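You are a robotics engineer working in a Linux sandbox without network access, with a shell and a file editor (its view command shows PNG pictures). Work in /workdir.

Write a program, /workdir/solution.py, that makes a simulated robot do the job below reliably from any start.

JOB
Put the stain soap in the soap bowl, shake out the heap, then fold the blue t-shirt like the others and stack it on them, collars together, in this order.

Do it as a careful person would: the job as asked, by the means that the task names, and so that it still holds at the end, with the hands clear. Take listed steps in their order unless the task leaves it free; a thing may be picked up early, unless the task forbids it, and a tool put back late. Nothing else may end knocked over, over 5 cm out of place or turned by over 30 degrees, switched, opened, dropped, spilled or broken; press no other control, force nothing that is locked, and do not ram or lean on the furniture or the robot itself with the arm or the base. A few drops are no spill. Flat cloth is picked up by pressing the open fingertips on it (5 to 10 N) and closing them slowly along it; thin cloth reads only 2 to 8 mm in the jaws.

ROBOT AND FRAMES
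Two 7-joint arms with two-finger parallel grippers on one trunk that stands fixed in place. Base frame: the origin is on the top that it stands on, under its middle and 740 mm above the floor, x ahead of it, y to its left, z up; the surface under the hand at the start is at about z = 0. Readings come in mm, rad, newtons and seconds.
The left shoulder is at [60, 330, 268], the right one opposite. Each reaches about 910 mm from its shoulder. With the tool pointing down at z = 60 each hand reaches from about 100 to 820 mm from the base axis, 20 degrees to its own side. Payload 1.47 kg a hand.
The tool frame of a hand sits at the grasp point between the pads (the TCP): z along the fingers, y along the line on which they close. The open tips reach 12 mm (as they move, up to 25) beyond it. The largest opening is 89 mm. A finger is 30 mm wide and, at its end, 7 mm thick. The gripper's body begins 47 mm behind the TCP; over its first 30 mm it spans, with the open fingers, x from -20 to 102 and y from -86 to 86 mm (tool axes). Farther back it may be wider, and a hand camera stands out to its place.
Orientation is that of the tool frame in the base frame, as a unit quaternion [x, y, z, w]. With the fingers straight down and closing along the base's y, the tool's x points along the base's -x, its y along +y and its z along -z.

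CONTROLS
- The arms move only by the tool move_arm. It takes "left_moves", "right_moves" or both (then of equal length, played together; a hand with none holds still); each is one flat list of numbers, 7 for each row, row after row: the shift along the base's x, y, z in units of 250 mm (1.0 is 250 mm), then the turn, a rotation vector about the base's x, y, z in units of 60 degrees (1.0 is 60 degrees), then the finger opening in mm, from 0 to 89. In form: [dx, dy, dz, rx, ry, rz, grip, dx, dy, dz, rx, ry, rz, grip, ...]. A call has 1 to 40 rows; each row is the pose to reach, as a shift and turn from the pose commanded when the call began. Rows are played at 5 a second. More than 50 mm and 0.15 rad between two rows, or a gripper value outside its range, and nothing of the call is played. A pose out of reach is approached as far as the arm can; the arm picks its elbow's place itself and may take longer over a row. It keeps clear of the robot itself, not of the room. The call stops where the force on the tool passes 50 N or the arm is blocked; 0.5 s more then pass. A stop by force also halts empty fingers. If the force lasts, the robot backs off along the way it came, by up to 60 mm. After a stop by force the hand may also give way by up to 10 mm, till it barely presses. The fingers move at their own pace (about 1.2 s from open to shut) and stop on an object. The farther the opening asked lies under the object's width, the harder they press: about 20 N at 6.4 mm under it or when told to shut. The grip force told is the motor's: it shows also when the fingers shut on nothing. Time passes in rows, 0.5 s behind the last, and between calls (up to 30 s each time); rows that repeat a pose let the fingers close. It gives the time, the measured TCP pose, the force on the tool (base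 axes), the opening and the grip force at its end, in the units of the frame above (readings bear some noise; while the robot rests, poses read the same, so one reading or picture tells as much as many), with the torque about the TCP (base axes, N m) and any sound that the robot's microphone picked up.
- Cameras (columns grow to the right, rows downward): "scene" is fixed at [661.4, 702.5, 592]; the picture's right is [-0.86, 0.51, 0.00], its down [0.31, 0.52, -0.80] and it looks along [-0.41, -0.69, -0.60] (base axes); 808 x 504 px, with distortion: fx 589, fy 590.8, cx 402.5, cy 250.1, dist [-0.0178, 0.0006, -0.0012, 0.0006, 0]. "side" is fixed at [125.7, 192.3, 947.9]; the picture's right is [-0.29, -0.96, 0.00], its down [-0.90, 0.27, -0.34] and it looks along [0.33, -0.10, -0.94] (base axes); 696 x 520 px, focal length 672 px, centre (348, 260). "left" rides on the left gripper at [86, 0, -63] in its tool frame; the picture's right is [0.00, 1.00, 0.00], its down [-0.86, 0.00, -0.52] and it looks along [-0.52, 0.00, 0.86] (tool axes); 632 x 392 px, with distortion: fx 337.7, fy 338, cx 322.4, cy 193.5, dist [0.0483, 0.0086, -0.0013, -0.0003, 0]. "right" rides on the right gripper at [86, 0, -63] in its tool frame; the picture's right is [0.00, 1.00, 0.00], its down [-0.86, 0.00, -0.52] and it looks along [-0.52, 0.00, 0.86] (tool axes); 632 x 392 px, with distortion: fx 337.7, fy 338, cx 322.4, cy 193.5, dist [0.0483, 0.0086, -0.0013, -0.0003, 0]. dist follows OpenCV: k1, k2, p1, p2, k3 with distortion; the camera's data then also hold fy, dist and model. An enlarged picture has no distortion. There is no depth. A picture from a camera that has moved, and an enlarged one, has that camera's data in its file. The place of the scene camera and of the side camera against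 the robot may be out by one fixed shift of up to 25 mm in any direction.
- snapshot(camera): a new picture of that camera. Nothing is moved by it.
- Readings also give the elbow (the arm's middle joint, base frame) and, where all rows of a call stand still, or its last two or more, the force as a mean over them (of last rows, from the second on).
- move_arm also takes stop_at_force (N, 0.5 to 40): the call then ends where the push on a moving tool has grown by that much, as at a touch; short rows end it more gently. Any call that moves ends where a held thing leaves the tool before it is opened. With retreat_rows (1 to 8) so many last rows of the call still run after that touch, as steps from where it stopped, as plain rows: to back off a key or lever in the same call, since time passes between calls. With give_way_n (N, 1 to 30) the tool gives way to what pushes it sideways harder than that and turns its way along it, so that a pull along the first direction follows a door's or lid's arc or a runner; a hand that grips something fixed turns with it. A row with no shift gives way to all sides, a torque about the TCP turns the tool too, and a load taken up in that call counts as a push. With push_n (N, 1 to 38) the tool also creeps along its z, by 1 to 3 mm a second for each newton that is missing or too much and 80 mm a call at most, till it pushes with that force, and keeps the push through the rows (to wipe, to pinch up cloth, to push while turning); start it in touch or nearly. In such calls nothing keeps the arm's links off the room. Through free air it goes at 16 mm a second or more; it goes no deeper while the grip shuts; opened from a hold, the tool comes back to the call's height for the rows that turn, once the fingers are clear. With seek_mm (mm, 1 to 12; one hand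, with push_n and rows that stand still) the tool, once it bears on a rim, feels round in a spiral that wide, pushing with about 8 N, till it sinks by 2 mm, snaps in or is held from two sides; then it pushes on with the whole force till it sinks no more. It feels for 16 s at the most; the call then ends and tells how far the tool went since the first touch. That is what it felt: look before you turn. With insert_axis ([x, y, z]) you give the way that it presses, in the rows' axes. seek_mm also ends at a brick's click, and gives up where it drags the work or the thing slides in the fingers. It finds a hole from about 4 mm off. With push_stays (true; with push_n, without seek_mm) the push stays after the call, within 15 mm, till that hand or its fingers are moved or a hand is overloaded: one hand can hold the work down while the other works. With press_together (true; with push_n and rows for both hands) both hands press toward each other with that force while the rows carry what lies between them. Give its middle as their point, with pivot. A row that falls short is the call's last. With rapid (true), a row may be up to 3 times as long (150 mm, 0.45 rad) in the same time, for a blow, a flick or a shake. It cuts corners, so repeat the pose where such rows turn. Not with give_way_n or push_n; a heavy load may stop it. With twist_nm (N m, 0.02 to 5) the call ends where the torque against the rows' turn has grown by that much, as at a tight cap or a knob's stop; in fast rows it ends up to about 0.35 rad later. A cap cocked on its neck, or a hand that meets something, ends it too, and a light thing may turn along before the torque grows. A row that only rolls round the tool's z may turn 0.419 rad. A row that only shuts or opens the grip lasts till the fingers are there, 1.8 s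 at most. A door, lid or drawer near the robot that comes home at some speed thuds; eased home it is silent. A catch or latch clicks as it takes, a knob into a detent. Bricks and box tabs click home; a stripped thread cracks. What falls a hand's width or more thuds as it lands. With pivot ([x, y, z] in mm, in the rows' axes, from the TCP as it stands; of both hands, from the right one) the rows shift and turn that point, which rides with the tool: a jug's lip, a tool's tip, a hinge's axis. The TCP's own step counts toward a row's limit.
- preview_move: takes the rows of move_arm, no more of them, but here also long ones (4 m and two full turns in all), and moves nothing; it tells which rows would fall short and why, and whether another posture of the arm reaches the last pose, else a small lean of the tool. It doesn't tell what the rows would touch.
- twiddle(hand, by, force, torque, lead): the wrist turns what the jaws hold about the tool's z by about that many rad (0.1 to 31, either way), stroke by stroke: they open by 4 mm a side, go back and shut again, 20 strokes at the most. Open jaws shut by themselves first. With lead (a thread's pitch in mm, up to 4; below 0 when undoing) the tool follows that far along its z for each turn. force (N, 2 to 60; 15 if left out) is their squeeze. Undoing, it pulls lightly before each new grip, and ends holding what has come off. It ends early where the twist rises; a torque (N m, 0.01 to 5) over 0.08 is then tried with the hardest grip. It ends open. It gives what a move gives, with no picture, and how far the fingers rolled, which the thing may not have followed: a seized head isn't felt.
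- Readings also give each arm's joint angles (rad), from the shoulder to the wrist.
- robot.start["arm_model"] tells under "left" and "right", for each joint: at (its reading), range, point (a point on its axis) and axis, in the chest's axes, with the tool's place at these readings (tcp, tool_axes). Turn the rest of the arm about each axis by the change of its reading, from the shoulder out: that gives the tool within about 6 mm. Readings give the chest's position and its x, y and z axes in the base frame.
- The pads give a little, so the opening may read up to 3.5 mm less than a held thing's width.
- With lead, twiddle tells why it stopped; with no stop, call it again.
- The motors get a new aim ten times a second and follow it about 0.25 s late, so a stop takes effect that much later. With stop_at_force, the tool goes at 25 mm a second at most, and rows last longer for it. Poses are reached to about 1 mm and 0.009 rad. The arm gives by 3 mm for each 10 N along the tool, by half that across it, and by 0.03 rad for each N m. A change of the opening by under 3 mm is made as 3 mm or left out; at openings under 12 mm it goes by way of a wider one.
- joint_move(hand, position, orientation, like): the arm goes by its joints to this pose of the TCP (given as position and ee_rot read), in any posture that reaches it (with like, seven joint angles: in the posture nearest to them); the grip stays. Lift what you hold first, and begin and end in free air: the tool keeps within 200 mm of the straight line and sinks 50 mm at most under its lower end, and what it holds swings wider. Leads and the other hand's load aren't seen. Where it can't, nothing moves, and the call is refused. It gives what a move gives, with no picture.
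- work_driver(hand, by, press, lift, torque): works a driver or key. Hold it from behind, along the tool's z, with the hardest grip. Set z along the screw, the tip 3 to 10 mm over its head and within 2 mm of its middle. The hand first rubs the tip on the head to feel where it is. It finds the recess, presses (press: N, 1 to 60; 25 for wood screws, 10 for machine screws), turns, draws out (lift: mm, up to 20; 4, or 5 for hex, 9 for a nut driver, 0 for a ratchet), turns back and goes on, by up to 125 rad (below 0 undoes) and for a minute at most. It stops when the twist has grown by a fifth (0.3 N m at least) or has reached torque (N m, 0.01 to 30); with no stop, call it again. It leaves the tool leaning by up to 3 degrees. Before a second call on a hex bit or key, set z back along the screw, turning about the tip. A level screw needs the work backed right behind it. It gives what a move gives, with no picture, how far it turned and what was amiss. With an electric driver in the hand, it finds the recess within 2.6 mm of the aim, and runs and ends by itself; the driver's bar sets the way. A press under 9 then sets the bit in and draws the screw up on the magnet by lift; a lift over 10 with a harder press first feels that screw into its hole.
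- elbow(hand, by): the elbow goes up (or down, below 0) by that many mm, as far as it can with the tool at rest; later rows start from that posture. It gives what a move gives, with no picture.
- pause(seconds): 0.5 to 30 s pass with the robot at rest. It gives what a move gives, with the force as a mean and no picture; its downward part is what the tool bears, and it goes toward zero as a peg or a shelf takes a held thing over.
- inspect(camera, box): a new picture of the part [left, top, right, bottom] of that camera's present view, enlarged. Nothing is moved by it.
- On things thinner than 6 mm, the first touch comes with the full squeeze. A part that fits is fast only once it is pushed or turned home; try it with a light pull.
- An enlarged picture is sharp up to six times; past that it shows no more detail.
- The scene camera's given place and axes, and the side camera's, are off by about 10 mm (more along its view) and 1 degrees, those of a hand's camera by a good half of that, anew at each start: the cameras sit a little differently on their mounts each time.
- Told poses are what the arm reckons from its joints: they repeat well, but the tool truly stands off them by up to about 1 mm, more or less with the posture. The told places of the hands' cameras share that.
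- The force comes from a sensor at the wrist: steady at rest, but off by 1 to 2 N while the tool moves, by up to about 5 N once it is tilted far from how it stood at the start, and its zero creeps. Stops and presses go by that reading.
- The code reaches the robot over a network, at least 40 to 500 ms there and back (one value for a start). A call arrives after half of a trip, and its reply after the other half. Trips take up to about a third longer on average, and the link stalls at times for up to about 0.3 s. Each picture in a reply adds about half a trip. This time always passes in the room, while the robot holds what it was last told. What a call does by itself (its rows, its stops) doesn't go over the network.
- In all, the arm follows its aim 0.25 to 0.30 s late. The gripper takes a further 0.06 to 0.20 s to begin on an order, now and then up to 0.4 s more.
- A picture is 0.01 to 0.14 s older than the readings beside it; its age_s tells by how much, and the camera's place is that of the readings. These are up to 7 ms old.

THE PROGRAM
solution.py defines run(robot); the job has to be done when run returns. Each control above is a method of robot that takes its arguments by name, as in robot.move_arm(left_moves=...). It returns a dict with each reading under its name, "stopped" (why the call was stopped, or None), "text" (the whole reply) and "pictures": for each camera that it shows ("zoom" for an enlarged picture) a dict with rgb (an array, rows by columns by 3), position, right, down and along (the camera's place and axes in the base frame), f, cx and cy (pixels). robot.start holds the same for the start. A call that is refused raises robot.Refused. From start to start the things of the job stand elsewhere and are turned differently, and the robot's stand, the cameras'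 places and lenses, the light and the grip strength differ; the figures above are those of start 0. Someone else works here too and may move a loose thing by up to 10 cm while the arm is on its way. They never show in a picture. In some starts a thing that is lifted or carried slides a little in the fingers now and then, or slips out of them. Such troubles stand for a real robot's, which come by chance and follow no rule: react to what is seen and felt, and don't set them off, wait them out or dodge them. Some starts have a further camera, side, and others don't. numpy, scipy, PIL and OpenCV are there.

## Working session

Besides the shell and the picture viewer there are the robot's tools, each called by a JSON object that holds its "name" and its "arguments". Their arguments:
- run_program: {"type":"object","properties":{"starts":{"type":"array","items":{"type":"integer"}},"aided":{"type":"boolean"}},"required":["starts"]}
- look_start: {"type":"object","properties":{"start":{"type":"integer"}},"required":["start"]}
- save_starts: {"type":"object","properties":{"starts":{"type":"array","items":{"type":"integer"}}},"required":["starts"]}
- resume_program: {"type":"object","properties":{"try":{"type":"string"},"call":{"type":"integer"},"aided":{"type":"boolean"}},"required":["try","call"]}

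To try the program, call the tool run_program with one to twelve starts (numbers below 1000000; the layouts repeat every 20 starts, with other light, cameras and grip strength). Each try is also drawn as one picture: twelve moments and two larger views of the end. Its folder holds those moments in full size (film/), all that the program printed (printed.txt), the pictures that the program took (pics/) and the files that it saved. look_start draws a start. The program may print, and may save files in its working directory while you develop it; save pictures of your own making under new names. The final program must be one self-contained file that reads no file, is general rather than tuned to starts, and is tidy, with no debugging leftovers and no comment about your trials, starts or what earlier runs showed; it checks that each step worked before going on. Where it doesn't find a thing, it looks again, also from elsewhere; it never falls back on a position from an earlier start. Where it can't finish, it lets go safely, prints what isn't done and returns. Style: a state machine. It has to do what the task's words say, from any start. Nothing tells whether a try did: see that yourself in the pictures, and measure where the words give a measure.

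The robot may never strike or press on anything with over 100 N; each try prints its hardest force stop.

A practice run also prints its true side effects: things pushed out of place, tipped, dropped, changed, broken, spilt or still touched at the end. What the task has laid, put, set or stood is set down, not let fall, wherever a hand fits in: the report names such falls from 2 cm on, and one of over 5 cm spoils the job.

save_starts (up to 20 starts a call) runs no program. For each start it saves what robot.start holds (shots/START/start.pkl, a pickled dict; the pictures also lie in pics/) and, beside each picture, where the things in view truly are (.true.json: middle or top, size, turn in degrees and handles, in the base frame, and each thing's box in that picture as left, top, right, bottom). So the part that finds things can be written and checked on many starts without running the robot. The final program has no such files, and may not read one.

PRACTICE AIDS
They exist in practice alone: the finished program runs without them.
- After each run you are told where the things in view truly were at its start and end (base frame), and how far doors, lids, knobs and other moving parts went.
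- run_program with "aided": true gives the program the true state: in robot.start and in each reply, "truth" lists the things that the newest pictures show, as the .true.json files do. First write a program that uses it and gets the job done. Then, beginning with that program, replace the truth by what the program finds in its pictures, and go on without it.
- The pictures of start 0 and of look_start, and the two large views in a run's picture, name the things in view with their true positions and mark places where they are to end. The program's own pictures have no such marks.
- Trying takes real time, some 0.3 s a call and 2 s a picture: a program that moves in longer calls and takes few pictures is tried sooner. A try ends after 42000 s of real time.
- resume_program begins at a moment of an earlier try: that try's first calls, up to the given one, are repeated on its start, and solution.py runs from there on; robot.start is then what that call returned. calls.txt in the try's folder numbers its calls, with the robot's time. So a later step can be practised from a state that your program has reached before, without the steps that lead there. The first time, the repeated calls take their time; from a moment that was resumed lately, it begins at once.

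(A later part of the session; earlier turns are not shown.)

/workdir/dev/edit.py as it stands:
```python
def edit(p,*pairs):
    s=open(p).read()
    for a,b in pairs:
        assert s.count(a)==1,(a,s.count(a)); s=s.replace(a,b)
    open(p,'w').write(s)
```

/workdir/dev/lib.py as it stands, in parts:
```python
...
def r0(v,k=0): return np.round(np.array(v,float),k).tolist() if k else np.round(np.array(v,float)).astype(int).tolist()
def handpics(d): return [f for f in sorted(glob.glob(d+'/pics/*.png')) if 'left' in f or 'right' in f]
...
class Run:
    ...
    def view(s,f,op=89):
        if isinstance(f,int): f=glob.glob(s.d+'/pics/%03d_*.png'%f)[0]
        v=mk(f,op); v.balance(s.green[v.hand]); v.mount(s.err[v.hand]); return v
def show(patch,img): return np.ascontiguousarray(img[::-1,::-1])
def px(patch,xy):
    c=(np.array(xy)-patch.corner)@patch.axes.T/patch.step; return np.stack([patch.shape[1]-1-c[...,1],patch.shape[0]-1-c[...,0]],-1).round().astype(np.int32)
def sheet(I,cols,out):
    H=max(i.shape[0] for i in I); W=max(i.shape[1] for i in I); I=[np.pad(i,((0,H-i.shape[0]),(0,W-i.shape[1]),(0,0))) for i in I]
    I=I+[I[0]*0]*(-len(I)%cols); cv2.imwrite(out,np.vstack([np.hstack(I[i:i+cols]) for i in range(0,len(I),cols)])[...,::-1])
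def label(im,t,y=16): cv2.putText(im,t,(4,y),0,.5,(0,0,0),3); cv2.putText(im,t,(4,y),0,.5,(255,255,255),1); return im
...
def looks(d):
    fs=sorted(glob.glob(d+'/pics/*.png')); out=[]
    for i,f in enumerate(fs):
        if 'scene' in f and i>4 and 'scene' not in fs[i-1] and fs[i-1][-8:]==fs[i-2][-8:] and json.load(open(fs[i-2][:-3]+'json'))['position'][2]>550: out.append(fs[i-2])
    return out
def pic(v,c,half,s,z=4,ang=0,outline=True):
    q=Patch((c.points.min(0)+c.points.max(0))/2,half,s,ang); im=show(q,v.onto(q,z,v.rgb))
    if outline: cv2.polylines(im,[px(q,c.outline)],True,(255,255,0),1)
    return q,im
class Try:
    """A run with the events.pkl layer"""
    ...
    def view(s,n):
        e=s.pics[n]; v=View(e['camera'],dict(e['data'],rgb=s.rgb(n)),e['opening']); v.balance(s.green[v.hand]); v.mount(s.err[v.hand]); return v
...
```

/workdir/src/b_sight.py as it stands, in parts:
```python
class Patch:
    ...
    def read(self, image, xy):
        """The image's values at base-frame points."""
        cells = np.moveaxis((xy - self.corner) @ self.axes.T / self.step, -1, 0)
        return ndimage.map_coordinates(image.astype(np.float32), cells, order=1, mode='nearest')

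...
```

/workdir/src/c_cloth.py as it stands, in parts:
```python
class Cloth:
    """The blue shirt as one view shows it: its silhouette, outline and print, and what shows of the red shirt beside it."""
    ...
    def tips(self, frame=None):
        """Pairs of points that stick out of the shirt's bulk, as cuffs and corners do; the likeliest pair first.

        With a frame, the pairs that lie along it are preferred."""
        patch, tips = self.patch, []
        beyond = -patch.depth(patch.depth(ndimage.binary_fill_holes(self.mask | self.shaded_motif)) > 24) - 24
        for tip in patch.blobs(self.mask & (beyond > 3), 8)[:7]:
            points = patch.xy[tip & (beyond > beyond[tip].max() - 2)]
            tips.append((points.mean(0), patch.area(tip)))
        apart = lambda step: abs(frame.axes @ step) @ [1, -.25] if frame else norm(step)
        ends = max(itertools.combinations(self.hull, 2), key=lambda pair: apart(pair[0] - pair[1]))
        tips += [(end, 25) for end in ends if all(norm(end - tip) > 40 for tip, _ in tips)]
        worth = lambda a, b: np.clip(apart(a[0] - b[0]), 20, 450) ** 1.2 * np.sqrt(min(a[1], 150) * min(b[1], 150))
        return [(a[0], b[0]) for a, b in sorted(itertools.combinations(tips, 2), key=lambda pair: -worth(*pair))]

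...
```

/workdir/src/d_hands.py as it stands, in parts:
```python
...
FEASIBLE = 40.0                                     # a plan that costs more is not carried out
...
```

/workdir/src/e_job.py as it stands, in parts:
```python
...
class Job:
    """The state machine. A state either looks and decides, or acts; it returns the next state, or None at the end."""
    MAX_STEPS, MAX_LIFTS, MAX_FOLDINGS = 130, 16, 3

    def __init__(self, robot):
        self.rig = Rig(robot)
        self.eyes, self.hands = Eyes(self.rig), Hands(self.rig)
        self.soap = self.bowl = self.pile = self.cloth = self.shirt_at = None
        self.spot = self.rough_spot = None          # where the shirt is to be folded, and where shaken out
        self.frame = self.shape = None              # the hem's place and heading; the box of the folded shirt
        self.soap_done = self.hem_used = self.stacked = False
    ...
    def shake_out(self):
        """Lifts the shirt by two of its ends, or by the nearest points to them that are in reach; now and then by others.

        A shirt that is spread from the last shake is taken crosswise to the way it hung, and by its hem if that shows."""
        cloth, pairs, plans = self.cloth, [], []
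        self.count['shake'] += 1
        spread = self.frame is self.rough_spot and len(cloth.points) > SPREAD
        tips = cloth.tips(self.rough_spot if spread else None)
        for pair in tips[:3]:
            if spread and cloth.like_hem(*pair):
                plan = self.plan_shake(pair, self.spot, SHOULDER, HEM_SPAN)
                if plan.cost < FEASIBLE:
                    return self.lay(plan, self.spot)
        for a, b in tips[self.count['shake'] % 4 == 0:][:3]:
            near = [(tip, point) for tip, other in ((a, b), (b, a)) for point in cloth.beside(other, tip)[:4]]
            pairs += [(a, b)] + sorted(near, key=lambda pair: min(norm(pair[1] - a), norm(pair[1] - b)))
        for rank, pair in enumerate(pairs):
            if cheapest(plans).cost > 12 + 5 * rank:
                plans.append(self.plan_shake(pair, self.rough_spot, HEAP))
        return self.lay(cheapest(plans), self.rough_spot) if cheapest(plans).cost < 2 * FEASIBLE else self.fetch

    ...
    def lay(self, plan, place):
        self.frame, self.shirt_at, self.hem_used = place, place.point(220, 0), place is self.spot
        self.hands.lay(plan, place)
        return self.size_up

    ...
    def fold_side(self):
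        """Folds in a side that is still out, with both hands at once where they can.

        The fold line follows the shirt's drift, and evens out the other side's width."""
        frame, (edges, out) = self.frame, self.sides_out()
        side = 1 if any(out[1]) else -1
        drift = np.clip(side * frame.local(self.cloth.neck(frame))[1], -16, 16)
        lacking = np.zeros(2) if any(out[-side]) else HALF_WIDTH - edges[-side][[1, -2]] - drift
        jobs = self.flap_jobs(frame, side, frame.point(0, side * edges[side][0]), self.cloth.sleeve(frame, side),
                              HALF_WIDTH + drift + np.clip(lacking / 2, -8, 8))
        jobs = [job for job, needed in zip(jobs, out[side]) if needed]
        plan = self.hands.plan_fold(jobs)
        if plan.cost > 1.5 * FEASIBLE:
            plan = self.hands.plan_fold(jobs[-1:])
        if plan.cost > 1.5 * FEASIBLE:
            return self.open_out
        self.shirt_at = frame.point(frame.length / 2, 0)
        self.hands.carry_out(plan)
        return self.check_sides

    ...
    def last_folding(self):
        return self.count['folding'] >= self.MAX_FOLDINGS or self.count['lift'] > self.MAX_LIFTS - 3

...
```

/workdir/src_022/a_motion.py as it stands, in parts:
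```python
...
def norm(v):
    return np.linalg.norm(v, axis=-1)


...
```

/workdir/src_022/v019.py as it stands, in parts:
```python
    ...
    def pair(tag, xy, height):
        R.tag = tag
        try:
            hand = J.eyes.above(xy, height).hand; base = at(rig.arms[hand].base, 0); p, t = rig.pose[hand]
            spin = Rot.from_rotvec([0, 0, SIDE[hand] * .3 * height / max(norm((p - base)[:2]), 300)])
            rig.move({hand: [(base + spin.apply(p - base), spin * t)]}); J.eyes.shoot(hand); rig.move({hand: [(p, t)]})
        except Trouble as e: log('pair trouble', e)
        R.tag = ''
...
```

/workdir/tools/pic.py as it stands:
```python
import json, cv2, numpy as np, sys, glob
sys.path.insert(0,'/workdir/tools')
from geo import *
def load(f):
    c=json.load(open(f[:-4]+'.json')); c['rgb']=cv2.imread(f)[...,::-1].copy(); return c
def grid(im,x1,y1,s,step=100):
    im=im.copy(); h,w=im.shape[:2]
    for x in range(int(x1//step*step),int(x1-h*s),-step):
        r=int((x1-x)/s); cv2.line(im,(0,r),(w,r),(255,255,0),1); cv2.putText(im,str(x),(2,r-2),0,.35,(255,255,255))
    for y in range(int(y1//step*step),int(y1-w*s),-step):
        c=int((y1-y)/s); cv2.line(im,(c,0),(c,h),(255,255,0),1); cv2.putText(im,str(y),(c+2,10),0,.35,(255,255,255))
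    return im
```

```bash
cd /workdir && cat src/d_hands.py; cat src/v021.py src/v020.py; cat src/dev_log.py
```

```text
LEANS = ((0, 0), (20, 2), (35, 6), (-15, 3))        # leans of the tool about the closing line, with their costs
FEASIBLE = 40.0                                     # a plan that costs more is not carried out
HOLD = 74.0                                         # the folded shirt is held this far to each side of its middle
PAT_DEPTH = 9.0                                     # a pat presses the shirt down to this thickness
ANY_CLOTH, ALL_LAYERS = .8, 5.5                     # the least opening of jaws that hold cloth, or the whole folded shirt


class Style:
    """How cloth is pinched and let go; lengths in mm."""

    def __init__(self, bite, thick=3.0, land=12.0, loss=0.0, loose=11.0, follow=45.0, rise=3.0, diagonal=False):
        self.bite, self.diagonal = bite, diagonal   # the jaws' opening; whether they close across a corner
        self.thick, self.land = thick, land         # the cloth's height at the pinch; the fingertips' at the end
        self.loss, self.loose = loss, loose         # the length that the pinch gathers up; how far the jaws open to let go
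        self.follow, self.rise = follow, rise       # how far the loosened fingers go on, and up

    def pinch(self, edge, out, side=None):
        """The point and closing heading for an edge facing `out`, by a corner on its `side` if there is one."""
        inset = self.bite / 2 - 7
        if side is None:
            return edge - inset * out, heading(out)
        return edge - inset * out - 17 * side, heading(out + self.diagonal * side)


HEAP = Style(45, thick=15, land=14, follow=0)
SHOULDER = Style(45, thick=15, land=14, follow=20)
FETCH = Style(45, thick=45, land=25, follow=0)
HEM_LAY = Style(45, land=12, follow=20)
FLAP_HEM = Style(45, land=12, loss=46)
FLAP_SLEEVE = Style(45, thick=5, land=20, loss=30)
HALF = Style(45, thick=10, land=24, loss=15, diagonal=True)
PACKET = Style(70, thick=18, land=PILE_HEIGHT + 27, loss=23, loose=26, follow=40, rise=30)


def touching(xy, z, turn, opening=0.0):
    """The pose in which the lowest corner of a fingertip is at height z."""
    x, y, _ = abs(turn.as_matrix()[2])
    return at(xy, z + 13 * x + (opening / 2 + 5) * y), turn


def tilted(angle, side, tilt, roll, twist):
    """Jaws that close along a heading, the camera on one side, tilted ahead, rolled to the left and twisted."""
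    return tool(angle + 90 * side + twist, np.hypot(tilt, roll), angle + heading((tilt, roll)))


def backed(pose, by):
    """The pose drawn back along the fingers."""
    return pose[0] - by * pose[1].apply([0, 0, 1]), pose[1]


def leaving(xy, way, turn, style):
    """The last poses of a path: down, on along `way` while the cloth slides out, and up."""
    end = xy + style.follow * way
    return [touching(xy, style.land, turn, 16), touching(end, style.land + style.rise, turn, 16), (at(end, style.land + 110), turn)]


class Hands:
    """Plans and carries out the ways of handling the shirt."""

    def __init__(self, rig):
        self.rig = rig

    def clear_of(self, pinch):
        """The pinch, moved away from the bowl and the pile as far as the fingers need."""
        point, closing = pinch
        for outside, _ in self.rig.obstacles:
            away = outside(point + np.eye(2)) - outside(point)
            point = point + np.clip(CLEAR - outside(point), 0, 60) * away
        return point, closing

    def take(self, plan, least=ANY_CLOTH):
        """Presses the open fingertips on the cloth and shuts them; gives the plan as it is then followed."""
        rig = self.rig
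        plan = rig.begin(plan, max(o.style.bite for o in plan.options.values()))
        rig.move({h: [(o.path[1][0] + [0, 0, o.style.thick + 4], o.path[1][1])] for h, o in plan.options.items()})
        wait = 4 + int(max(o.style.thick for o in plan.options.values()) / 4)
        rig.play({h: [(rig.pose[h], rig.grip[h])] * wait + [(rig.pose[h], 0)] for h in plan.hands}, push_n=7)
        if any(rig.pose[h][0][2] - o.path[1][0][2] > max(o.style.thick, 17) for h, o in plan.options.items()):
            raise Trouble('the fingers did not get down')
        if min(rig.opening(hand) for hand in plan.hands) < least:
            rig.play({h: [(rig.pose[h], o.style.bite)] for h, o in plan.options.items()})
            raise Trouble('too little cloth in the jaws')
        return plan

    def check_hold(self, plan):
        if min(self.rig.opening(hand) for hand in plan.hands) < ANY_CLOTH:
            raise Trouble('the cloth has slipped out of the jaws')

    def release(self, plan, ends):
        """Loosens the jaws at the first of three poses, lets the cloth slide out up to the second and rises."""
        rows = {}
        for hand, (first, second, third) in ends.items():
            loose = max(self.rig.opening(hand), 5) + plan.options[hand].style.loose
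            rows[hand] = ([(first, loose), (between(first, second, .5), loose), (second, loose), (second, loose + 14)]
                          + [(between(second, third, k / 3), loose + 14) for k in (1, 2, 3)])
        self.rig.play(rows)

    def carry_out(self, plan, pause=None, least=ANY_CLOTH):
        """Pinches, follows the paths, with a stop before the pose `pause` for the cloth to hang still, and lets go."""
        plan = self.take(plan, least)
        for first, last in ((2, pause), (pause, -2)) if pause else ((2, -2),):
            self.rig.move(plan.part(first, last), step=35)
            self.check_hold(plan)
        self.release(plan, plan.part(-3))

    def lay_path(self, hand, way, spot, span, style):
        """Picks up a point, hangs the shirt out and draws it down over the table toward the spot."""
        point, camera, lean, turn, pitch, last_lean, far, scale = way
        over = lambda along, z: at(spot.point(along * scale, SIDE[hand] * span / 2), z * scale)
        bearing = heading(over(350, 0)[:2] - self.rig.arms[hand].base)
        toward = bearing - np.clip(wrap(bearing - spot.angle), -20, 20)
        first, high, last = tool(camera, lean), tool(camera + turn, pitch, toward), tool(camera + turn, last_lean)
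        return [(at(point, 170), first), touching(point, 0, first), (at(point, 170), first), (over(250, 610), high),
                (over(far, 540), high), (over(far - 40, 420), high), (over(250, 170), tool(camera + turn, 20, toward)),
                (over(80, 50), last)] + leaving(over(10, 0)[:2], -spot.axes[0], last, style)

    def plan_lay(self, pinches, spot, style, span=None, scale=1.0):
        """The pinches are the left hand's and the right one's; `span` is their distance along the cloth, if it is known,
        and `scale` the share of the shirt's length that hangs from them."""
        turn = wrap(spot.angle + 90 - heading(pinches[0][0] - pinches[1][0]))

        def options(hand, pinch, far):
            (point, closing), found = self.clear_of(pinch), []
            for flip, (lean, cost), (last, more), pitch, extra in itertools.product(
                    (90, -90), LEANS, LEANS[::3], (40, 58), (0,) if span else (0, 45, -45)):
                way = point, closing + flip, lean, turn + extra, pitch, last, far, scale
                cost += more + abs(extra) / 20 + (540 - far) / 20 * bool(span) + max(abs(turn) - 100, 0) / 2
                found.append(Option(self.lay_path(hand, way, spot, span or 450, style), cost, way=way, style=style, span=span))
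            return found

        return cheapest(self.rig.choose({hand: options(hand, pinch, far) for hand, pinch in zip(HANDS, pinches)})
                        for far in ((540, 460) if span else (480,)) if abs(turn) <= 140)

    def lay(self, plan, spot):
        """Lifts the shirt by two points, pulls it taut, shakes it and lays it down."""
        rig, plan = self.rig, self.take(plan)
        part = lambda width, first, last=None: {h: self.lay_path(h, o.way, spot, width, o.style)[first:last]
                                                for h, o in plan.options.items()}
        apart, span = lambda: norm(rig.pose['left'][0] - rig.pose['right'][0]), plan.options['left'].span
        rig.move(part(span or np.clip(apart() - 25, min(apart() + 70, 290), 400), 2, 4), step=80)
        self.check_hold(plan)
        if not span:
            rig.move(part(465, 3, 4), stop_at_force=2.5)
            span = apart() - 15
        swings = [at(along * spot.axes[0], z) for along, z in ((0, 0), (70, -40), (-50, -10), (70, -40), (-50, -10), (70, -40), (0, 0))]
        rig.play({h: [((pose[0] + swing, pose[1]), 0) for swing in swings] for h, (pose,) in part(span, 3, 4).items()}, rapid=True)
        self.check_hold(plan)
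        rig.move(part(span, 4, 9), step=70)
        self.release(plan, part(span, 8))

    def plan_fetch(self, point, z, spot):
        """One hand lifts the shirt by a point at height z and draws it down over the spot."""
        def options(hand, _):
            found, base, above = [], self.rig.arms[hand].base, spot.point(300, 0)
            for turn, (lean, cost), early in itertools.product((0, 45, -45, 90, -90), LEANS, (0, .6)):
                first, raised = (tool(heading(point - base) + turn, k, heading(point - base)) for k in (lean, 40))
                high, last = (tool(heading(above - base), k) for k in (35, 10))
                path = [(at(point, z + 170), first), touching(point, z, first), (at(point, z + 200), first),
                        (at(point + early * (above - point), 520), raised), (at(above, 520), high)]
                found.append(Option(path + leaving(spot.point(140, 0), -spot.axes[0], last, FETCH),
                                    cost + abs(turn) / 45 + 8 * early, style=FETCH))
            return found

        return self.rig.assign([point], options)

    def plan_fold(self, jobs):
        """Each job (pinch, landing point, style) takes cloth over a fold line in an arc."""
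        def options(hand, job):
            (start, closing), end, style = job
            radius, way, found = norm(end - start) / 2, (end - start) / norm(end - start), []
            turn = -2 * wrap(closing - heading(way), 180) * style.diagonal
            for flip, (lean, cost), (last_lean, more) in itertools.product((90, -90), LEANS, LEANS):
                first, last = tool(closing + flip, lean), tool(closing + flip + turn, last_lean)
                arc = [(at(start + (end - start) * s, 8 + radius * k + style.land * s), between((start, first), (end, last), s)[1])
                       for s, k in ((.12, .4), (.35, .7), (.6, .66), (.85, .3))]
                path = [(at(start, 130), first), touching(start, 0, first)] + arc + leaving(end, way, last, style)
                found.append(Option(path, cost + more, style=style))
            return found

        return self.rig.assign(jobs, options)

    @staticmethod
    def carrying_sides(pile):
        """The side of the packet that each hand takes."""
        return dict(zip(HANDS, (1, -1) if abs(wrap(pile.angle)) < 60 else (-1, 1)))

    def plan_packet_pinch(self, hem, pile):
        """The carry's first part alone, for a packet whose open end lies at this frame."""
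        def options(side):
            point, found = hem.point(-5, side * HOLD), []
            for tilt, roll, twist in itertools.product((-4, 1, 6), (0, 7, -7), (0, 15, -15)):
                turn = tilted(hem.angle, side, tilt, roll, twist)
                cost = (6 - tilt) ** 2 / 5 + abs(roll) / 7 + abs(twist) / 5
                found.append(Option([(at(point, 140), turn), touching(point, 0, turn)], cost))
            return found

        return self.rig.choose({hand: options(side) for hand, side in self.carrying_sides(pile).items()})

    def plan_carry(self, packet, edges, pile):
        """Hangs the packet from two points of its collar end and lays it on the pile, fold first.

        At the pinch, at the touch-down and at the end each tool has a tilt toward the fold, a roll and a twist.
        Where the pile's far edge is out of reach, the packet hangs askew and touches down with one corner."""
        sides = self.carrying_sides(pile)
        toward = sides[max(HANDS, key=lambda hand: norm(pile.centre - self.rig.arms[hand].base))]
        wanted, spread = np.array([12, 0, 0, 25, 0, 0, 22, 0, 0]), np.array([5, 9, 9, 22, 25, 14, 18, 22, 12])

        def option(hand, x, skew):
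            def turn(frame, *angles):
                return tilted(frame.angle, sides[hand], *angles)

            def hung(share, rise):
                ahead = unit(pile.angle + toward * skew * share)
                hanging = share * max((pile.point(packet.length / 2, k * packet.width / 2) - end) @ ahead for k in (1, -1))
                return at(end + hanging * ahead, PILE_HEIGHT + hanging + rise), turn(pile, *(share * x[3:6] + (1 - share) * x[6:]))

            start = PACKET.pinch(edges[sides[hand]], -packet.axes[0])[0]
            along, across = packet.local(start) + [PACKET.loss, 0]
            end, length, first = pile.point(along, across), packet.length / 2 - along, turn(packet, *x[:3])
            lifted, over = (at(start + length * packet.axes[0], length + 40), turn(packet, 20, *x[1:3])), hung(1, 45)
            middle = between(lifted, over, .5)
            path = [(at(start, 140), first), touching(start, 0, first), (at(start + 15 * packet.axes[0], 45), first), lifted,
                    (middle[0] + [0, 0, 30], middle[1]), over, hung(1, 0), hung(.5, 12)]
            off = (x - wanted - [0, 0, 0, 0, 0, x[2], 0, 0, x[2]]) / spread
            cost = off @ off + min(x[0] - 2, 0) ** 2 / 3 + min(x[6] + 18, 0) ** 2 / 14 + skew / 4
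            landed, loosened, _ = leaving(end, -pile.axes[0], turn(pile, *x[6:]), PACKET)
            return Option(path + [landed, loosened, backed(loosened, 130)], cost, x=x, style=PACKET, skew=skew)

        def guesses(hand):
            leans = []
            for along in (packet.length / 2, 60 - packet.length / 2):
                out = pile.point(along, HOLD * sides[hand]) - self.rig.arms[hand].base
                leans.append(np.clip((norm(out) - 665) / 3.2, 15, 70) * unit(heading(out) - pile.angle))
            return [np.r_[8, 0, twist, *(leans[0] + [more, 0]), twist, *(leans[1] + [more, 0]), twist]
                    for twist in (0, 20, -20) for more in (0, 15)]

        def refined(plan):
            return self.rig.refine(plan, lambda hand, x: option(hand, x, plan.options[hand].skew), spread)

        plans = []
        for skew in (0, 12, 24):
            if cheapest(plans).cost > 20 + skew / 2:
                plans.append(refined(self.rig.choose({h: [option(h, x, skew) for x in guesses(h)] for h in HANDS})))
        return cheapest(refined(plan) if plan.cost > FEASIBLE else plan for plan in plans)

    def plan_pats(self, packet):
        """One open hand pats the shirt on the pile flat, along its sides and its fold, as far as the arm reaches."""
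        marks = [(-72, 60), (-15, 60), (38, 60), (76, 60), (64, 0), (76, -60), (38, -60), (-15, -60), (-72, -60)]

        def options(hand, _):
            base, found = self.rig.arms[hand].base, []
            points = [p for p in (packet.point(*mark) for mark in marks) if norm(p - base) < 865] or [packet.centre]
            for flip, more in itertools.product((0, 180), (0, 12)):
                path = []
                for point in points:
                    bearing, lean = heading(point - base), np.clip((norm(point - base) - 665) / 3.2, 0, 58) + more
                    path += [touching(point, PILE_HEIGHT + z, tool(bearing + flip, lean, bearing)) for z in (62, PAT_DEPTH, 62)]
                found.append(Option([backed(path[0], 90)] + path + [backed(path[-1], 60)], 4 * (len(marks) - len(points)) + more / 6))
            return found

        return self.rig.assign([packet], options)

    def pat(self, plan):
        self.rig.move(self.rig.begin(plan, 50).part(1), step=20)
def vary(J, R):
    global CAP
    CAP = 9500
    rig = J.rig
    def pair(tag, xy, height):
        R.tag = tag
        try:
            hand = J.eyes.above(xy, height).hand; base = at(rig.arms[hand].base, 0); p, t = rig.pose[hand]
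            spin = Rot.from_rotvec([0, 0, SIDE[hand] * .24 * height / max(norm((p - base)[:2]), 300)])
            rig.move({hand: [(base + spin.apply(p - base), spin * t)]}); J.eyes.shoot(hand); rig.move({hand: [(p, t)]})
        except Trouble as e: log('pair trouble', e)
        R.tag = ''
    hook(J, 'packet_excess', after=lambda r, *a: log('PACKET excess %.0f fill %.3f' % (r, (J.shape.outside(J.cloth.points) < 0).sum() / J.shape.length / J.shape.width)))
    hook(J.hands, 'release', lambda *a: R.state == 'stack' and R.extra('held', *HANDS), lambda *a: R.state == 'stack' and R.extra('freed', 'scene', *HANDS))
    def last(r):
        if r is not None: return
        pair('end', J.pile.centre, 380)
        if time.time() - T0 > CAP: return
        try:
            J.look(PILE_HEIGHT + 14, 520); r = J.fetch(); log('FORCED FETCH ->', r and r.__name__)
            R.tag = 'pile'; J.eyes.above(J.pile.centre, 520); R.tag = ''
            log('then', J.size_up().__name__)
        except Trouble as e: log('fetch trouble', e); J.let_go()
    hook(J, 'check_stack', after=last)
def vary(J, R):
    global CAP, PAT_DEPTH
    CAP = 11000
    rig = J.rig
    if (START // 20 + START) % 2: PAT_DEPTH = 3.0
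    log('PAT_DEPTH', PAT_DEPTH)
    def pair(tag, xy, height):
        R.tag = tag
        try:
            hand = J.eyes.above(xy, height).hand; base = at(rig.arms[hand].base, 0); p, t = rig.pose[hand]
            spin = Rot.from_rotvec([0, 0, SIDE[hand] * .24 * height / max(norm((p - base)[:2]), 300)])
            rig.move({hand: [(base + spin.apply(p - base), spin * t)]}); J.eyes.shoot(hand); rig.move({hand: [(p, t)]})
        except Trouble as e: log('pair trouble', e)
        R.tag = ''
    def last(r):
        if r is not None: return
        pair('end', J.pile.centre, 380)
        try: J.pat()
        except Trouble as e: log('pat trouble', e); J.let_go()
        pair('pat', J.pile.centre, 380)
    hook(J, 'check_stack', after=last)


# ---- development only
import os, time, traceback, json, pickle
START = int(os.getcwd().split('start')[-1].split('_')[0]) if '_start' in os.getcwd() else int(os.environ.get('START', 0))
LOG = open('log.txt', 'a') if '_start' in os.getcwd() else None
T0 = time.time(); EV = []; CAP = 6000
def log(*a): print(*a, file=LOG, flush=True)
def r0(v): return np.round(np.array(v, float)).astype(int).tolist()
def event(kind, **kw):
    EV.append(dict(kind=kind, **kw))
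    if LOG: pickle.dump(EV, open('events.pkl', 'wb'))
def box(b): return b and [round(float(v), 1) for v in (*b.centre, b.angle, b.length, b.width)]
class Spy:
    def __init__(s, robot):
        s.r = robot; s.start = s.last = robot.start; s.Refused = robot.Refused; s.n = 0; s.truth = {}; s.note(robot.start); s.state = s.tag = ''
    def note(s, L):
        for t in L.get('truth') or []: s.truth[t['name']] = t
    def __getattr__(s, name):
        def call(**kw):
            t = time.time(); s.n += 1
            try: L = getattr(s.r, name)(**kw)
            except s.Refused as e: log(' ', s.n, name, 'REFUSED', e); raise
            if name == 'preview_move':
                log('  preview', L['text'][:300].replace('\n', ' ')); return L
            s.note(L); head = '  %d %s t %.1f real %.0f' % (s.n, name, L.get('time_s', 0), time.time() - t)
            if name in ('snapshot', 'inspect'):
                b = [x for x in L.get('truth') or [] if 'blue' in x['name']]; cam = kw['camera']; p = L['pictures'][cam]
                if LOG:
                    cv2.imwrite('v%03d.png' % s.n, np.ascontiguousarray(p['rgb'][..., ::-1]))
                    log(head, cam, s.tag, {k: (b[0].get(k) if k in ('lies_open', 'top_z') else r0(b[0].get(k, 0))) for k in ('own_corners', 'neck', 'lies_open', 'top_z')} if b else '')
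                event('pic', n=s.n, camera=cam, state=s.state, tag=s.tag, opening=s.last.get(cam + '_opening'), data={k: v for k, v in p.items() if k != 'rgb'}, truth=L.get('truth'))
            else:
                s.last = L; hs = [h for h in HANDS if h + '_moves' in kw or kw.get('hand') == h] or HANDS
                n = len(kw.get(hs[0] + '_moves', [])) // 7
                odd = [l for l in L['text'].split('\n') if any(w in l for w in ('reach', 'meet', 'short', 'sound', 'thud'))]
                if LOG: log(head, n or '', {k: v for k, v in kw.items() if k in ('push_n', 'stop_at_force', 'rapid')} or '', *['%s %s %s %s' % (h[0].upper(), r0(L[h + '_position']), L[h + '_opening'], L[h + '_force']) for h in hs], L['stopped'] or '', odd or '', '| q', *[np.round(L[h + '_joint angles'], 1).tolist() for h in hs])
            return L
        return call
    def thing(s, name): return [t for k, t in s.truth.items() if name in k][0]
    def extra(s, tag, *cameras):
        s.tag = tag
        for c in cameras: s.snapshot(camera=c)
        s.tag = ''
def hook(obj, name, before=None, after=None):
    f = getattr(obj, name)
    def g(*a, **k):
        if before: before(*a, **k)
        r = f(*a, **k)
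        if after: after(r, *a, **k)
        return r
    g.__name__ = name; setattr(obj, name, g)
STATES = 'survey put_soap check_soap size_up shake_out turn_round fetch lay_flat fold_side check_sides fold_half check_packet stack check_stack pat'.split()
def instrument(J, R):
    def enter(name):
        def f():
            R.state = name; log('STATE', name, 'n', R.n, 't', R.last.get('time_s'), 'real %.0f' % (time.time() - T0), time.strftime('%H:%M:%S'))
            if time.time() - T0 > CAP and name in ('shake_out', 'fetch', 'turn_round'): raise TimeoutError
        return f
    for name in STATES: hook(J, name, enter(name))
    def surveyed(r):
        e = J.eyes; event('calib', green=e.green, errors=e.errors, table=box(e.table), bowl=J.bowl, pile=box(J.pile), soap=box(J.soap))
        log('found bowl', J.bowl, 'soap', box(J.soap), 'pile', box(J.pile), 'table', box(e.table))
    hook(J, 'survey', after=surveyed)
    hook(J, 'choose_spots', after=lambda r: (log('spot', box(J.spot), box(J.rough_spot)), event('spot', box=box(J.spot), rough=box(J.rough_spot))))
    hook(J, 'look', after=lambda c, *a, **k: event('look', n=R.n, state=R.state, frame=box(J.frame), z=a[0] if a else 4))
    hook(J, 'let_go', lambda: log('let_go'))
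    def taking(plan, *a):
        if R.state == 'pat': return log('pat cost %.1f' % plan.cost, plan.hands, [len(o.path) // 3 for o in plan.options.values()])
        log('take cost %.1f' % plan.cost, {h: (r0(o.path[1][0]), r0(heading(o.path[1][1].apply([1, 0, 0]))), r0(np.degrees(np.arccos(min(1, -o.path[1][1].apply([0, 0, 1])[2])))), '->', r0(o.path[-3][0]), r0(getattr(o, 'x', [])), getattr(o, 'skew', '')) for h, o in plan.options.items()})
        event('take', n=R.n, state=R.state, paths={h: [(p[0], p[1].as_quat()) for p in o.path] for h, o in plan.options.items()}, styles=[vars(o.style).copy() for o in plan.options.values()], cost=plan.cost, pile=box(J.pile), shape=box(J.shape))
    hook(J.rig, 'begin', after=taking)
    hook(J, 'excess', after=lambda r, *a: (log('MEASURE', R.state, box(J.shape), 'out %.0f' % J.shape.outside(J.cloth.outline).max(), 'excess %.0f' % r, 'pile', box(J.pile), 'rel', r0(J.pile.local(J.shape.centre))), event('measure', n=R.n, state=R.state, shape=box(J.shape), pile=box(J.pile), excess=r)))
    hook(J.hands, 'release', lambda plan, ends: event('release', n=R.n, ends={h: [(p[0], p[1].as_quat()) for p in path] for h, path in ends.items()}))
def run(robot):
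    R = Spy(robot); J = Job(R); instrument(J, R); vary(J, R)
    try: J.run()
    except TimeoutError: log('CAP'); print('cap')
    except Exception: log(traceback.format_exc()); print('crash')
    log('END', R.last.get('time_s'), 'real %.0f' % (time.time() - T0))
```

```bash
cd /workdir && cat dev/edit.py && python - <<'E'
exec(open('dev/edit.py').read())
edit('src/c_cloth.py',
("""        ends = max(itertools.combinations(self.hull, 2), key=lambda pair: apart(pair[0] - pair[1]))
        tips += [(end, 25) for end in ends if all(norm(end - tip) > 40 for tip, _ in tips)]
""","""        if frame or len(tips) < 2:
            ends = max(itertools.combinations(self.hull, 2), key=lambda pair: apart(pair[0] - pair[1]))
            tips += [(end, 25) for end in ends if all(norm(end - tip) > 40 for tip, _ in tips)]
"""))
edit('src/e_job.py',
("""                if plan.cost < FEASIBLE:
                    return self.lay(plan, self.spot)""","""                if plan.cost < 1.5 * FEASIBLE:
                    return self.lay(plan, self.spot)"""),
("np.clip(lacking / 2, -8, 8)","np.clip(lacking, -10, 10)"),
("MAX_STEPS, MAX_LIFTS, MAX_FOLDINGS = 130, 16, 3","MAX_STEPS, MAX_LIFTS, MAX_FOLDINGS = 200, 36, 3"),
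("self.MAX_LIFTS - 3","self.MAX_LIFTS - 10"))
E
cat > dev/t_first.py <<'E'
exec(open('/workdir/dev/lib.py').read())
O=dict(globals()); exec(open('/workdir/src_022/c_cloth.py').read(),O); part=int(sys.argv[1]); n=0
for i,d in enumerate(sorted(glob.glob('/workdir/runs/01[89]_*')+glob.glob('/workdir/runs/02[0-3]_*'))):
    if i%2!=part: continue
    try:
        if os.path.exists(d+'/events.pkl'): T=Try(d); table=T.table; v=T.view(T.looks[0]['n'])
        else:
            R=Run(d,slice(2,12)); table=R.table
            v=next(v for v in map(R.view,handpics(d)[12:]) if abs(v.position[2]-450)<25 or abs(v.position[2]-380)<8)
    except Exception as e: print('[skip %s %s]'%(d[-8:],type(e).__name__),end=' '); continue
    a,b=O['Cloth'](v,table).tips(),Cloth(v,table).tips(); n+=1
    same=lambda p,q:min(max(norm(p[0]-q[0]),norm(p[1]-q[1])),max(norm(p[0]-q[1]),norm(p[1]-q[0])))
    if not a: print(d[-12:],'old had none')
    elif same(a[0],b[0])>2: print(d[-12:],'first differs',r0(a[0]),r0(b[0]))
    else: print('%d'%norm(b[0][0]-b[0][1]),end=' ')
print('\n',n,'checked')
E
(timeout 550 python dev/t_first.py 0 > /tmp/f0.txt 2>&1 &) ; timeout 550 python dev/t_first.py 1; sleep 5; cat /tmp/f0.txt
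```

```text
def edit(p,*pairs):
    s=open(p).read()
    for a,b in pairs:
        assert s.count(a)==1,(a,s.count(a)); s=s.replace(a,b)
    open(p,'w').write(s)
018_start301 first differs [[478, 379], [647, 242]] [[647, 242], [523, 378]]
217 218 218 217 217 218 019_start324 first differs [[573, 198], [686, 13]] [[614, 182], [484, 154]]
217 019_start332 first differs [[297, 195], [486, 303]] [[486, 303], [337, 104]]
217 217 216 217 216 218 020_start356 first differs [[539, 378], [686, 218]] [[539, 378], [460, 318]]
216 218 217 021_start375 first differs [[483, 59], [643, -87]] [[643, -87], [527, 56]]
217 021_start412 first differs [[296, 195], [486, 302]] [[486, 302], [336, 104]]
021_start452 first differs [[486, 302], [296, 194]] [[486, 302], [336, 103]]
022_start461 first differs [[477, 380], [645, 243]] [[645, 243], [522, 380]]
217 022_start466 first differs [[549, 200], [689, 35]] [[549, 200], [467, 143]]
218 022_start472 first differs [[297, 195], [486, 302]] [[486, 302], [339, 104]]
218 218 217 218 216 023_start482 first differs [[474, 331], [316, 180]] [[474, 331], [376, 101]]
217 
 36 checked
018_start300 first differs [[630, 107], [447, 224]] [[630, 107], [384, 147]]
018_start302 first differs [[314, 181], [472, 331]] [[472, 331], [374, 102]]
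217 218 216 018_start316 first differs [[539, 378], [686, 219]] [[539, 378], [460, 318]]
218 220 019_start326 first differs [[550, 201], [689, 36]] [[550, 201], [469, 144]]
217 019_start333 first differs [[451, 45], [615, -97]] [[615, -97], [379, -24]]
217 217 218 217 217 217 020_start362 first differs [[315, 181], [472, 331]] [[472, 331], [375, 102]]
021_start361 first differs [[408, 309], [646, 243]] [[646, 243], [523, 379]]
217 218 021_start382 first differs [[314, 181], [472, 331]] [[472, 331], [374, 101]]
021_start402 first differs [[315, 180], [471, 330]] [[471, 330], [374, 100]]
217 216 217 022_start464 first differs [[573, 200], [686, 15]] [[573, 200], [483, 155]]
217 216 216 242 216 023_start476 first differs [[539, 378], [686, 218]] [[539, 378], [461, 317]]
246 023_start481 first differs [[478, 379], [645, 242]] [[645, 242], [409, 303]]
218 
 36 checked
```

```bash
cd /workdir && cat dev/lib.py; cat dev/cends.py; cat dev/w_tab.py | head -40; cat dev/w_fit.py
```

```text
import sys,time,json,glob,os,re,pickle; sys.path.insert(0,'/workdir/tools')
from pic import load
for _f in ('a_motion','b_sight','c_cloth','d_hands','e_job'):
    if os.path.exists(f'/workdir/src/{_f}.py'): exec(compile(open(f'/workdir/src/{_f}.py').read(),_f+'.py','exec'))
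def r0(v,k=0): return np.round(np.array(v,float),k).tolist() if k else np.round(np.array(v,float)).astype(int).tolist()
def handpics(d): return [f for f in sorted(glob.glob(d+'/pics/*.png')) if 'left' in f or 'right' in f]
def mk(f,op=89): return View('left' if 'left' in f else 'right',load(f),op)
class Run:
    def __init__(s,d,sl=slice(2,10)):
        s.d=d; s.V=[mk(f) for f in handpics(d)[sl]]
        s.green={h:np.median(np.concatenate([v.table_tones() for v in s.V if v.hand==h]),0) for h in HANDS}
        for v in s.V: v.balance(s.green[v.hand])
        c=d+'/mount.pkl'
        if not os.path.exists(c): pickle.dump(mount_errors(s.V),open(c,'wb'))
        s.err=pickle.load(open(c,'rb'))
        for v in s.V: v.mount(s.err[v.hand])
        s.table=find_table(s.V)
    def view(s,f,op=89):
        if isinstance(f,int): f=glob.glob(s.d+'/pics/%03d_*.png'%f)[0]
        v=mk(f,op); v.balance(s.green[v.hand]); v.mount(s.err[v.hand]); return v
def show(patch,img): return np.ascontiguousarray(img[::-1,::-1])
def px(patch,xy):
    c=(np.array(xy)-patch.corner)@patch.axes.T/patch.step; return np.stack([patch.shape[1]-1-c[...,1],patch.shape[0]-1-c[...,0]],-1).round().astype(np.int32)
def sheet(I,cols,out):
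    H=max(i.shape[0] for i in I); W=max(i.shape[1] for i in I); I=[np.pad(i,((0,H-i.shape[0]),(0,W-i.shape[1]),(0,0))) for i in I]
    I=I+[I[0]*0]*(-len(I)%cols); cv2.imwrite(out,np.vstack([np.hstack(I[i:i+cols]) for i in range(0,len(I),cols)])[...,::-1])
def label(im,t,y=16): cv2.putText(im,t,(4,y),0,.5,(0,0,0),3); cv2.putText(im,t,(4,y),0,.5,(255,255,255),1); return im
def drawbox(im,patch,b,col=(255,255,0)): cv2.polylines(im,[px(patch,[b.point(a*b.length/2,c*b.width/2) for a,c in((1,1),(1,-1),(-1,-1),(-1,1))])],True,col,1)
def looks(d):
    fs=sorted(glob.glob(d+'/pics/*.png')); out=[]
    for i,f in enumerate(fs):
        if 'scene' in f and i>4 and 'scene' not in fs[i-1] and fs[i-1][-8:]==fs[i-2][-8:] and json.load(open(fs[i-2][:-3]+'json'))['position'][2]>550: out.append(fs[i-2])
    return out
def pic(v,c,half,s,z=4,ang=0,outline=True):
    q=Patch((c.points.min(0)+c.points.max(0))/2,half,s,ang); im=show(q,v.onto(q,z,v.rgb))
    if outline: cv2.polylines(im,[px(q,c.outline)],True,(255,255,0),1)
    return q,im
class Try:
    """A run with the events.pkl layer"""
    def __init__(s,d):
        if not os.path.isdir(d): d=sorted(glob.glob('/workdir/runs/*_start%s'%d))[-1]
        s.d=d; s.name=d.split('start')[-1]; s.E=pickle.load(open(d+'/events.pkl','rb')); c=[e for e in s.E if e['kind']=='calib'][-1]
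        s.green,s.err,s.table,s.bowl,s.pile=c['green'],c['errors'],B_(c['table']),c['bowl'],B_(c['pile'])
        s.pics={e['n']:e for e in s.E if e['kind']=='pic'}; s.looks=[e for e in s.E if e['kind']=='look']; s.takes=[e for e in s.E if e['kind']=='take']
    def rgb(s,n): return cv2.imread(s.d+'/v%03d.png'%n)[...,::-1].copy()
    def view(s,n):
        e=s.pics[n]; v=View(e['camera'],dict(e['data'],rgb=s.rgb(n)),e['opening']); v.balance(s.green[v.hand]); v.mount(s.err[v.hand]); return v
    def tagged(s,t): return [n for n,e in s.pics.items() if e['tag']==t]
    def truth(s,n,name='blue'): return next((t for t in s.pics[n]['truth'] or [] if name in t['name']),None)
def B_(b): return b and Box(b[:2],*b[2:])
def batch(*k): return [Try(d) for a in k for d in sorted(glob.glob('/workdir/runs/%03d_start*'%a),key=lambda d:int(d.split('start')[-1])) if os.path.exists(d+'/events.pkl')]
class R0:
    class Refused(Exception): pass
    def __init__(s,i): s.start=pickle.load(open(f'/workdir/shots/{i}/start.pkl','rb'))
def job_of(T):
    J=Job(R0(int(T.name)%20)); J.bowl,J.pile,J.eyes.table=T.bowl,T.pile,T.table; return J
def explain(J,plan):
    paths={h:o.path for h,o in plan.options.items()}; n=len(next(iter(paths.values()))); B={}
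    for h,p in paths.items():
        arm=J.rig.arms[h]; q0,st,b=arm.follow([p],[4]*(n-1)); B[h]=b[0]; print(h,'strain',r0(st,1),'own',r0(plan.options[h].cost,1),getattr(plan.options[h],'way',''))
        q=q0
        for k in range(n):
            for sh in ((1,) if k==0 else (.25,.5,.75,1)):
                P=p[0] if k==0 else between(p[k-1],p[k],sh); q,e=arm.inverse(q,tcp_of(P)[None],P[1].as_matrix()[None],6)
            print('   ',k,r0(p[k][0]),r0(q[0],2),r0(e,3),r0(arm.follow([p[:k+1]],[4]*k)[1],1))
    if len(B)==2:
        a,b=B['left'],B['right']; d=norm(a[:,:,None,:3]-b[:,None,:,:3])-a[:,:,None,3]-b[:,None,:,3]
        print('gap',[(r0(x.min()),*map(int,np.unravel_index(x.argmin(),x.shape))) for x in d[::4]])
# ends of clean-build runs, from the program's own pictures
exec(open('/workdir/dev/lib.py').read())
I=[]
for d in [d for a in sys.argv[1:] for d in sorted(glob.glob('/workdir/runs/%03d_start*'%int(a)))]:
    if 'Not done' in open(d+'/printed.txt').read(): continue
    name=d.split('start')[-1]; R=Run(d,slice(2,12)); F=handpics(d); pile=None
    for f in F[::-1][2:]:
        v=R.view(f)
        if v.position[2]>540: continue
        q=Patch(v.position[:2],420,2.0); p=find_pile([v],q,R.table)
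        if p: pile=p; break
    v=R.view(F[-1]); c=Cloth(v,R.table,55); b=square_up(c.patch,c.mask,pile.angle)
    off=pile.local(b.corners())-pile.local(pile.corners()); al,ac=b.local(c.patch.xy[c.motif]).T
    fill=(b.outside(c.points)<0).sum()/(b.length*b.width)
    print(name,'pile',r0([*pile.centre,pile.angle,pile.length,pile.width]),'stack %dx%d'%(b.length,b.width),'at',r0(pile.local(b.centre)),'turn %.1f'%wrap(b.angle-pile.angle),'corner off %d'%abs(off).max(),'out %.0f'%b.outside(c.outline).max(),'beyond pile %.0f'%Box(pile.centre,pile.angle,244,215).outside(c.outline).max(),'fill %.3f'%fill,'print across %.0f'%ac.mean(),open(d+'/printed.txt').read().count('Trouble'),'troubles')
    q=Patch(pile.centre,(155,150),.75,pile.angle); im=show(q,v.onto(q,55,v.rgb)); drawbox(im,q,Box(pile.centre,pile.angle,244,215),(255,80,80)); I.append(label(im,name))
sheet(I,4,'/workdir/view/a.png')
import pickle,numpy as np
D=sorted([r for k in (0,1) for r in pickle.load(open('/workdir/view/w%d.pkl'%k,'rb'))],key=lambda r:(round(r['frame'][2]/20),r['run']))
f=lambda v:' '.join('%3d'%x for x in v)
if __name__=='__main__':
  for r in D:
    E=r['E']; s=r['sleeves']
    print(r['run'],r['name'],'a%3d x%3d'%(r['frame'][2],r['frame'][0]),'L%d'%r['frame'][3],'| hem',f([E[0][1][0],E[1][-1][0]]),'slv',f([abs(s[0][1][1]),abs(s[1][-1][1])]),'| 1st',f(E[1][1][[1,5,10]]),'| L',f(E[2][1][[1,5,10]]),'R',f(E[2][-1][[1,5,10]]),'| drift %3d'%r['necks'][1][1],'strip %3d packet %3d'%(r.get('strip',0),r.get('packet',0)))
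exec(open('/workdir/dev/w_tab.py').read().split("if __name__")[0])
D=[r for r in D if r['run']>='020' and 150<r.get('packet',0)<250]; HW=91
rows=[]
for r in D:
    E=r['E']; dr=np.clip(-r['necks'][1][1],-16,16); lack=HW-E[1][1][[1,-2]]-dr; half=HW+dr+np.clip(lack/2,-8,8)
    rows.append([r['strip'],r['packet'],E[1][1][1:-1].mean(),r['necks'][1][1],half.mean(),r['frame'][2]>60,abs(r['sleeves'][0][1][1]),abs(r['sleeves'][1][-1][1]),E[1][-1][0],r['frame'][3],lack.mean()])
A=np.array(rows,float); names='strip packet L1 drift half turned slv1 slv2 hem2 len lack'.split(); print(len(A))
for g in (0,1): print(g,dict(zip(names,np.round(A[A[:,5]==g].mean(0),1).tolist())),'\n  sd',np.round(A[A[:,5]==g].std(0),1))
def fit(y,cols):
    X=np.c_[np.ones(len(A)),A[:,cols]-A[:,cols].mean(0)]; c,*_=np.linalg.lstsq(X,y,rcond=None); res=y-X@c; se=np.sqrt(np.diag(np.linalg.inv(X.T@X)))*res.std()
    print('  ',' '.join('%s %.2f(%.2f)'%(n,a,s) for n,a,s in zip(['c']+[names[k] for k in cols],c,se)),'sd %.1f of %.1f'%(res.std(),y.std()))
for k in (0,1):
    print(names[k]); fit(A[:,k],[10]); fit(A[:,k],[2,3]); fit(A[:,k],[2,3,5]); fit(A[:,k],[2,3,6,7]); fit(A[:,k],[2,3,5,6,7,8,9])
print('packet from strip'); fit(A[:,1],[0]); fit(A[:,1],[0,5,6,7])
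```

```bash
cd /workdir && diff src_022/c_cloth.py src/c_cloth.py; diff src_022/b_sight.py src/b_sight.py; cat > dev/t_f2.py <<'E'
exec(open('/workdir/dev/lib.py').read())
O=dict(globals()); exec(open('/workdir/src_022/c_cloth.py').read(),O); I=[]
for s in ('301','324','332','356','375','302','333','326'):
    T=Try(s); v=T.view(T.looks[0]['n']); c=Cloth(v,T.table); a=O['Cloth'](v,T.table).tips()[0]; b=c.tips()[0]
    q,im=pic(v,c,(170,170),1.0)
    m=show(q,q.read(c.shaded_motif.astype(np.float32),q.xy)) if False else None
    for p in a: cv2.circle(im,tuple(int(k) for k in px(q,p)),8,(255,0,0),2)
    for p in b: cv2.circle(im,tuple(int(k) for k in px(q,p)),4,(0,255,0),2)
    for p in c.patch.xy[c.shaded_motif&~c.mask][::3]:
        x,y=px(q,p); im[y,x]=(255,0,255)
    I.append(label(im,s))
sheet(I,4,'/workdir/view/a.png')
E
python dev/t_f2.py
```

```text
22a23
>         self.shaded_motif = (inside > 0) & patch.morph(colours['warm'] & ~colours['green'], cv2.MORPH_DILATE, 3)
26a28
>         self.hull = cv2.approxPolyDP(cv2.convexHull(self.outline.astype(np.float32)), 4, True)[:, 0].astype(float)
39,40c41,44
<     def tips(self):
<         """Pairs of points that stick out of the shirt's bulk, as cuffs and corners do; the likeliest pair first."""
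---
>     def tips(self, frame=None):
>         """Pairs of points that stick out of the shirt's bulk, as cuffs and corners do; the likeliest pair first.
> 
>         With a frame, the pairs that lie along it are preferred."""
42c46
<         beyond = -patch.depth(self.field > 24) - 24
---
>         beyond = -patch.depth(patch.depth(ndimage.binary_fill_holes(self.mask | self.shaded_motif)) > 24) - 24
46c50,54
<         worth = lambda a, b: min(norm(a[0] - b[0]), 450) ** 1.2 * np.sqrt(min(a[1], 150) * min(b[1], 150))
---
>         apart = lambda step: abs(frame.axes @ step) @ [1, -.25] if frame else norm(step)
>         if frame or len(tips) < 2:
>             ends = max(itertools.combinations(self.hull, 2), key=lambda pair: apart(pair[0] - pair[1]))
>             tips += [(end, 25) for end in ends if all(norm(end - tip) > 40 for tip, _ in tips)]
>         worth = lambda a, b: np.clip(apart(a[0] - b[0]), 20, 450) ** 1.2 * np.sqrt(min(a[1], 150) * min(b[1], 150))
48a57,60
>     def like_hem(self, a, b):
>         """Whether a straight edge of the hem's length runs between two tips."""
>         return HEM - 70 < norm(a - b) < HEM + 25 and abs(self.depth(np.linspace(a, b, 12))).max() < 20
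> 
72d83
<         corners = cv2.approxPolyDP(cv2.convexHull(self.outline.astype(np.float32)), 4, True)[:, 0].astype(float)
74c85
<         for a, b in itertools.permutations(corners, 2):
---
>         for a, b in itertools.permutations(self.hull, 2):
138c138,139
<                      white=(light > .27) & (blue > .02) & (red > -.08) & (red < .3), seen=seen)
---
>                      white=(light > .27) & (blue > .02) & (red > -.08) & (red < .3),
>                      warm=(light > -.5) & (red > .05), seen=seen)
```

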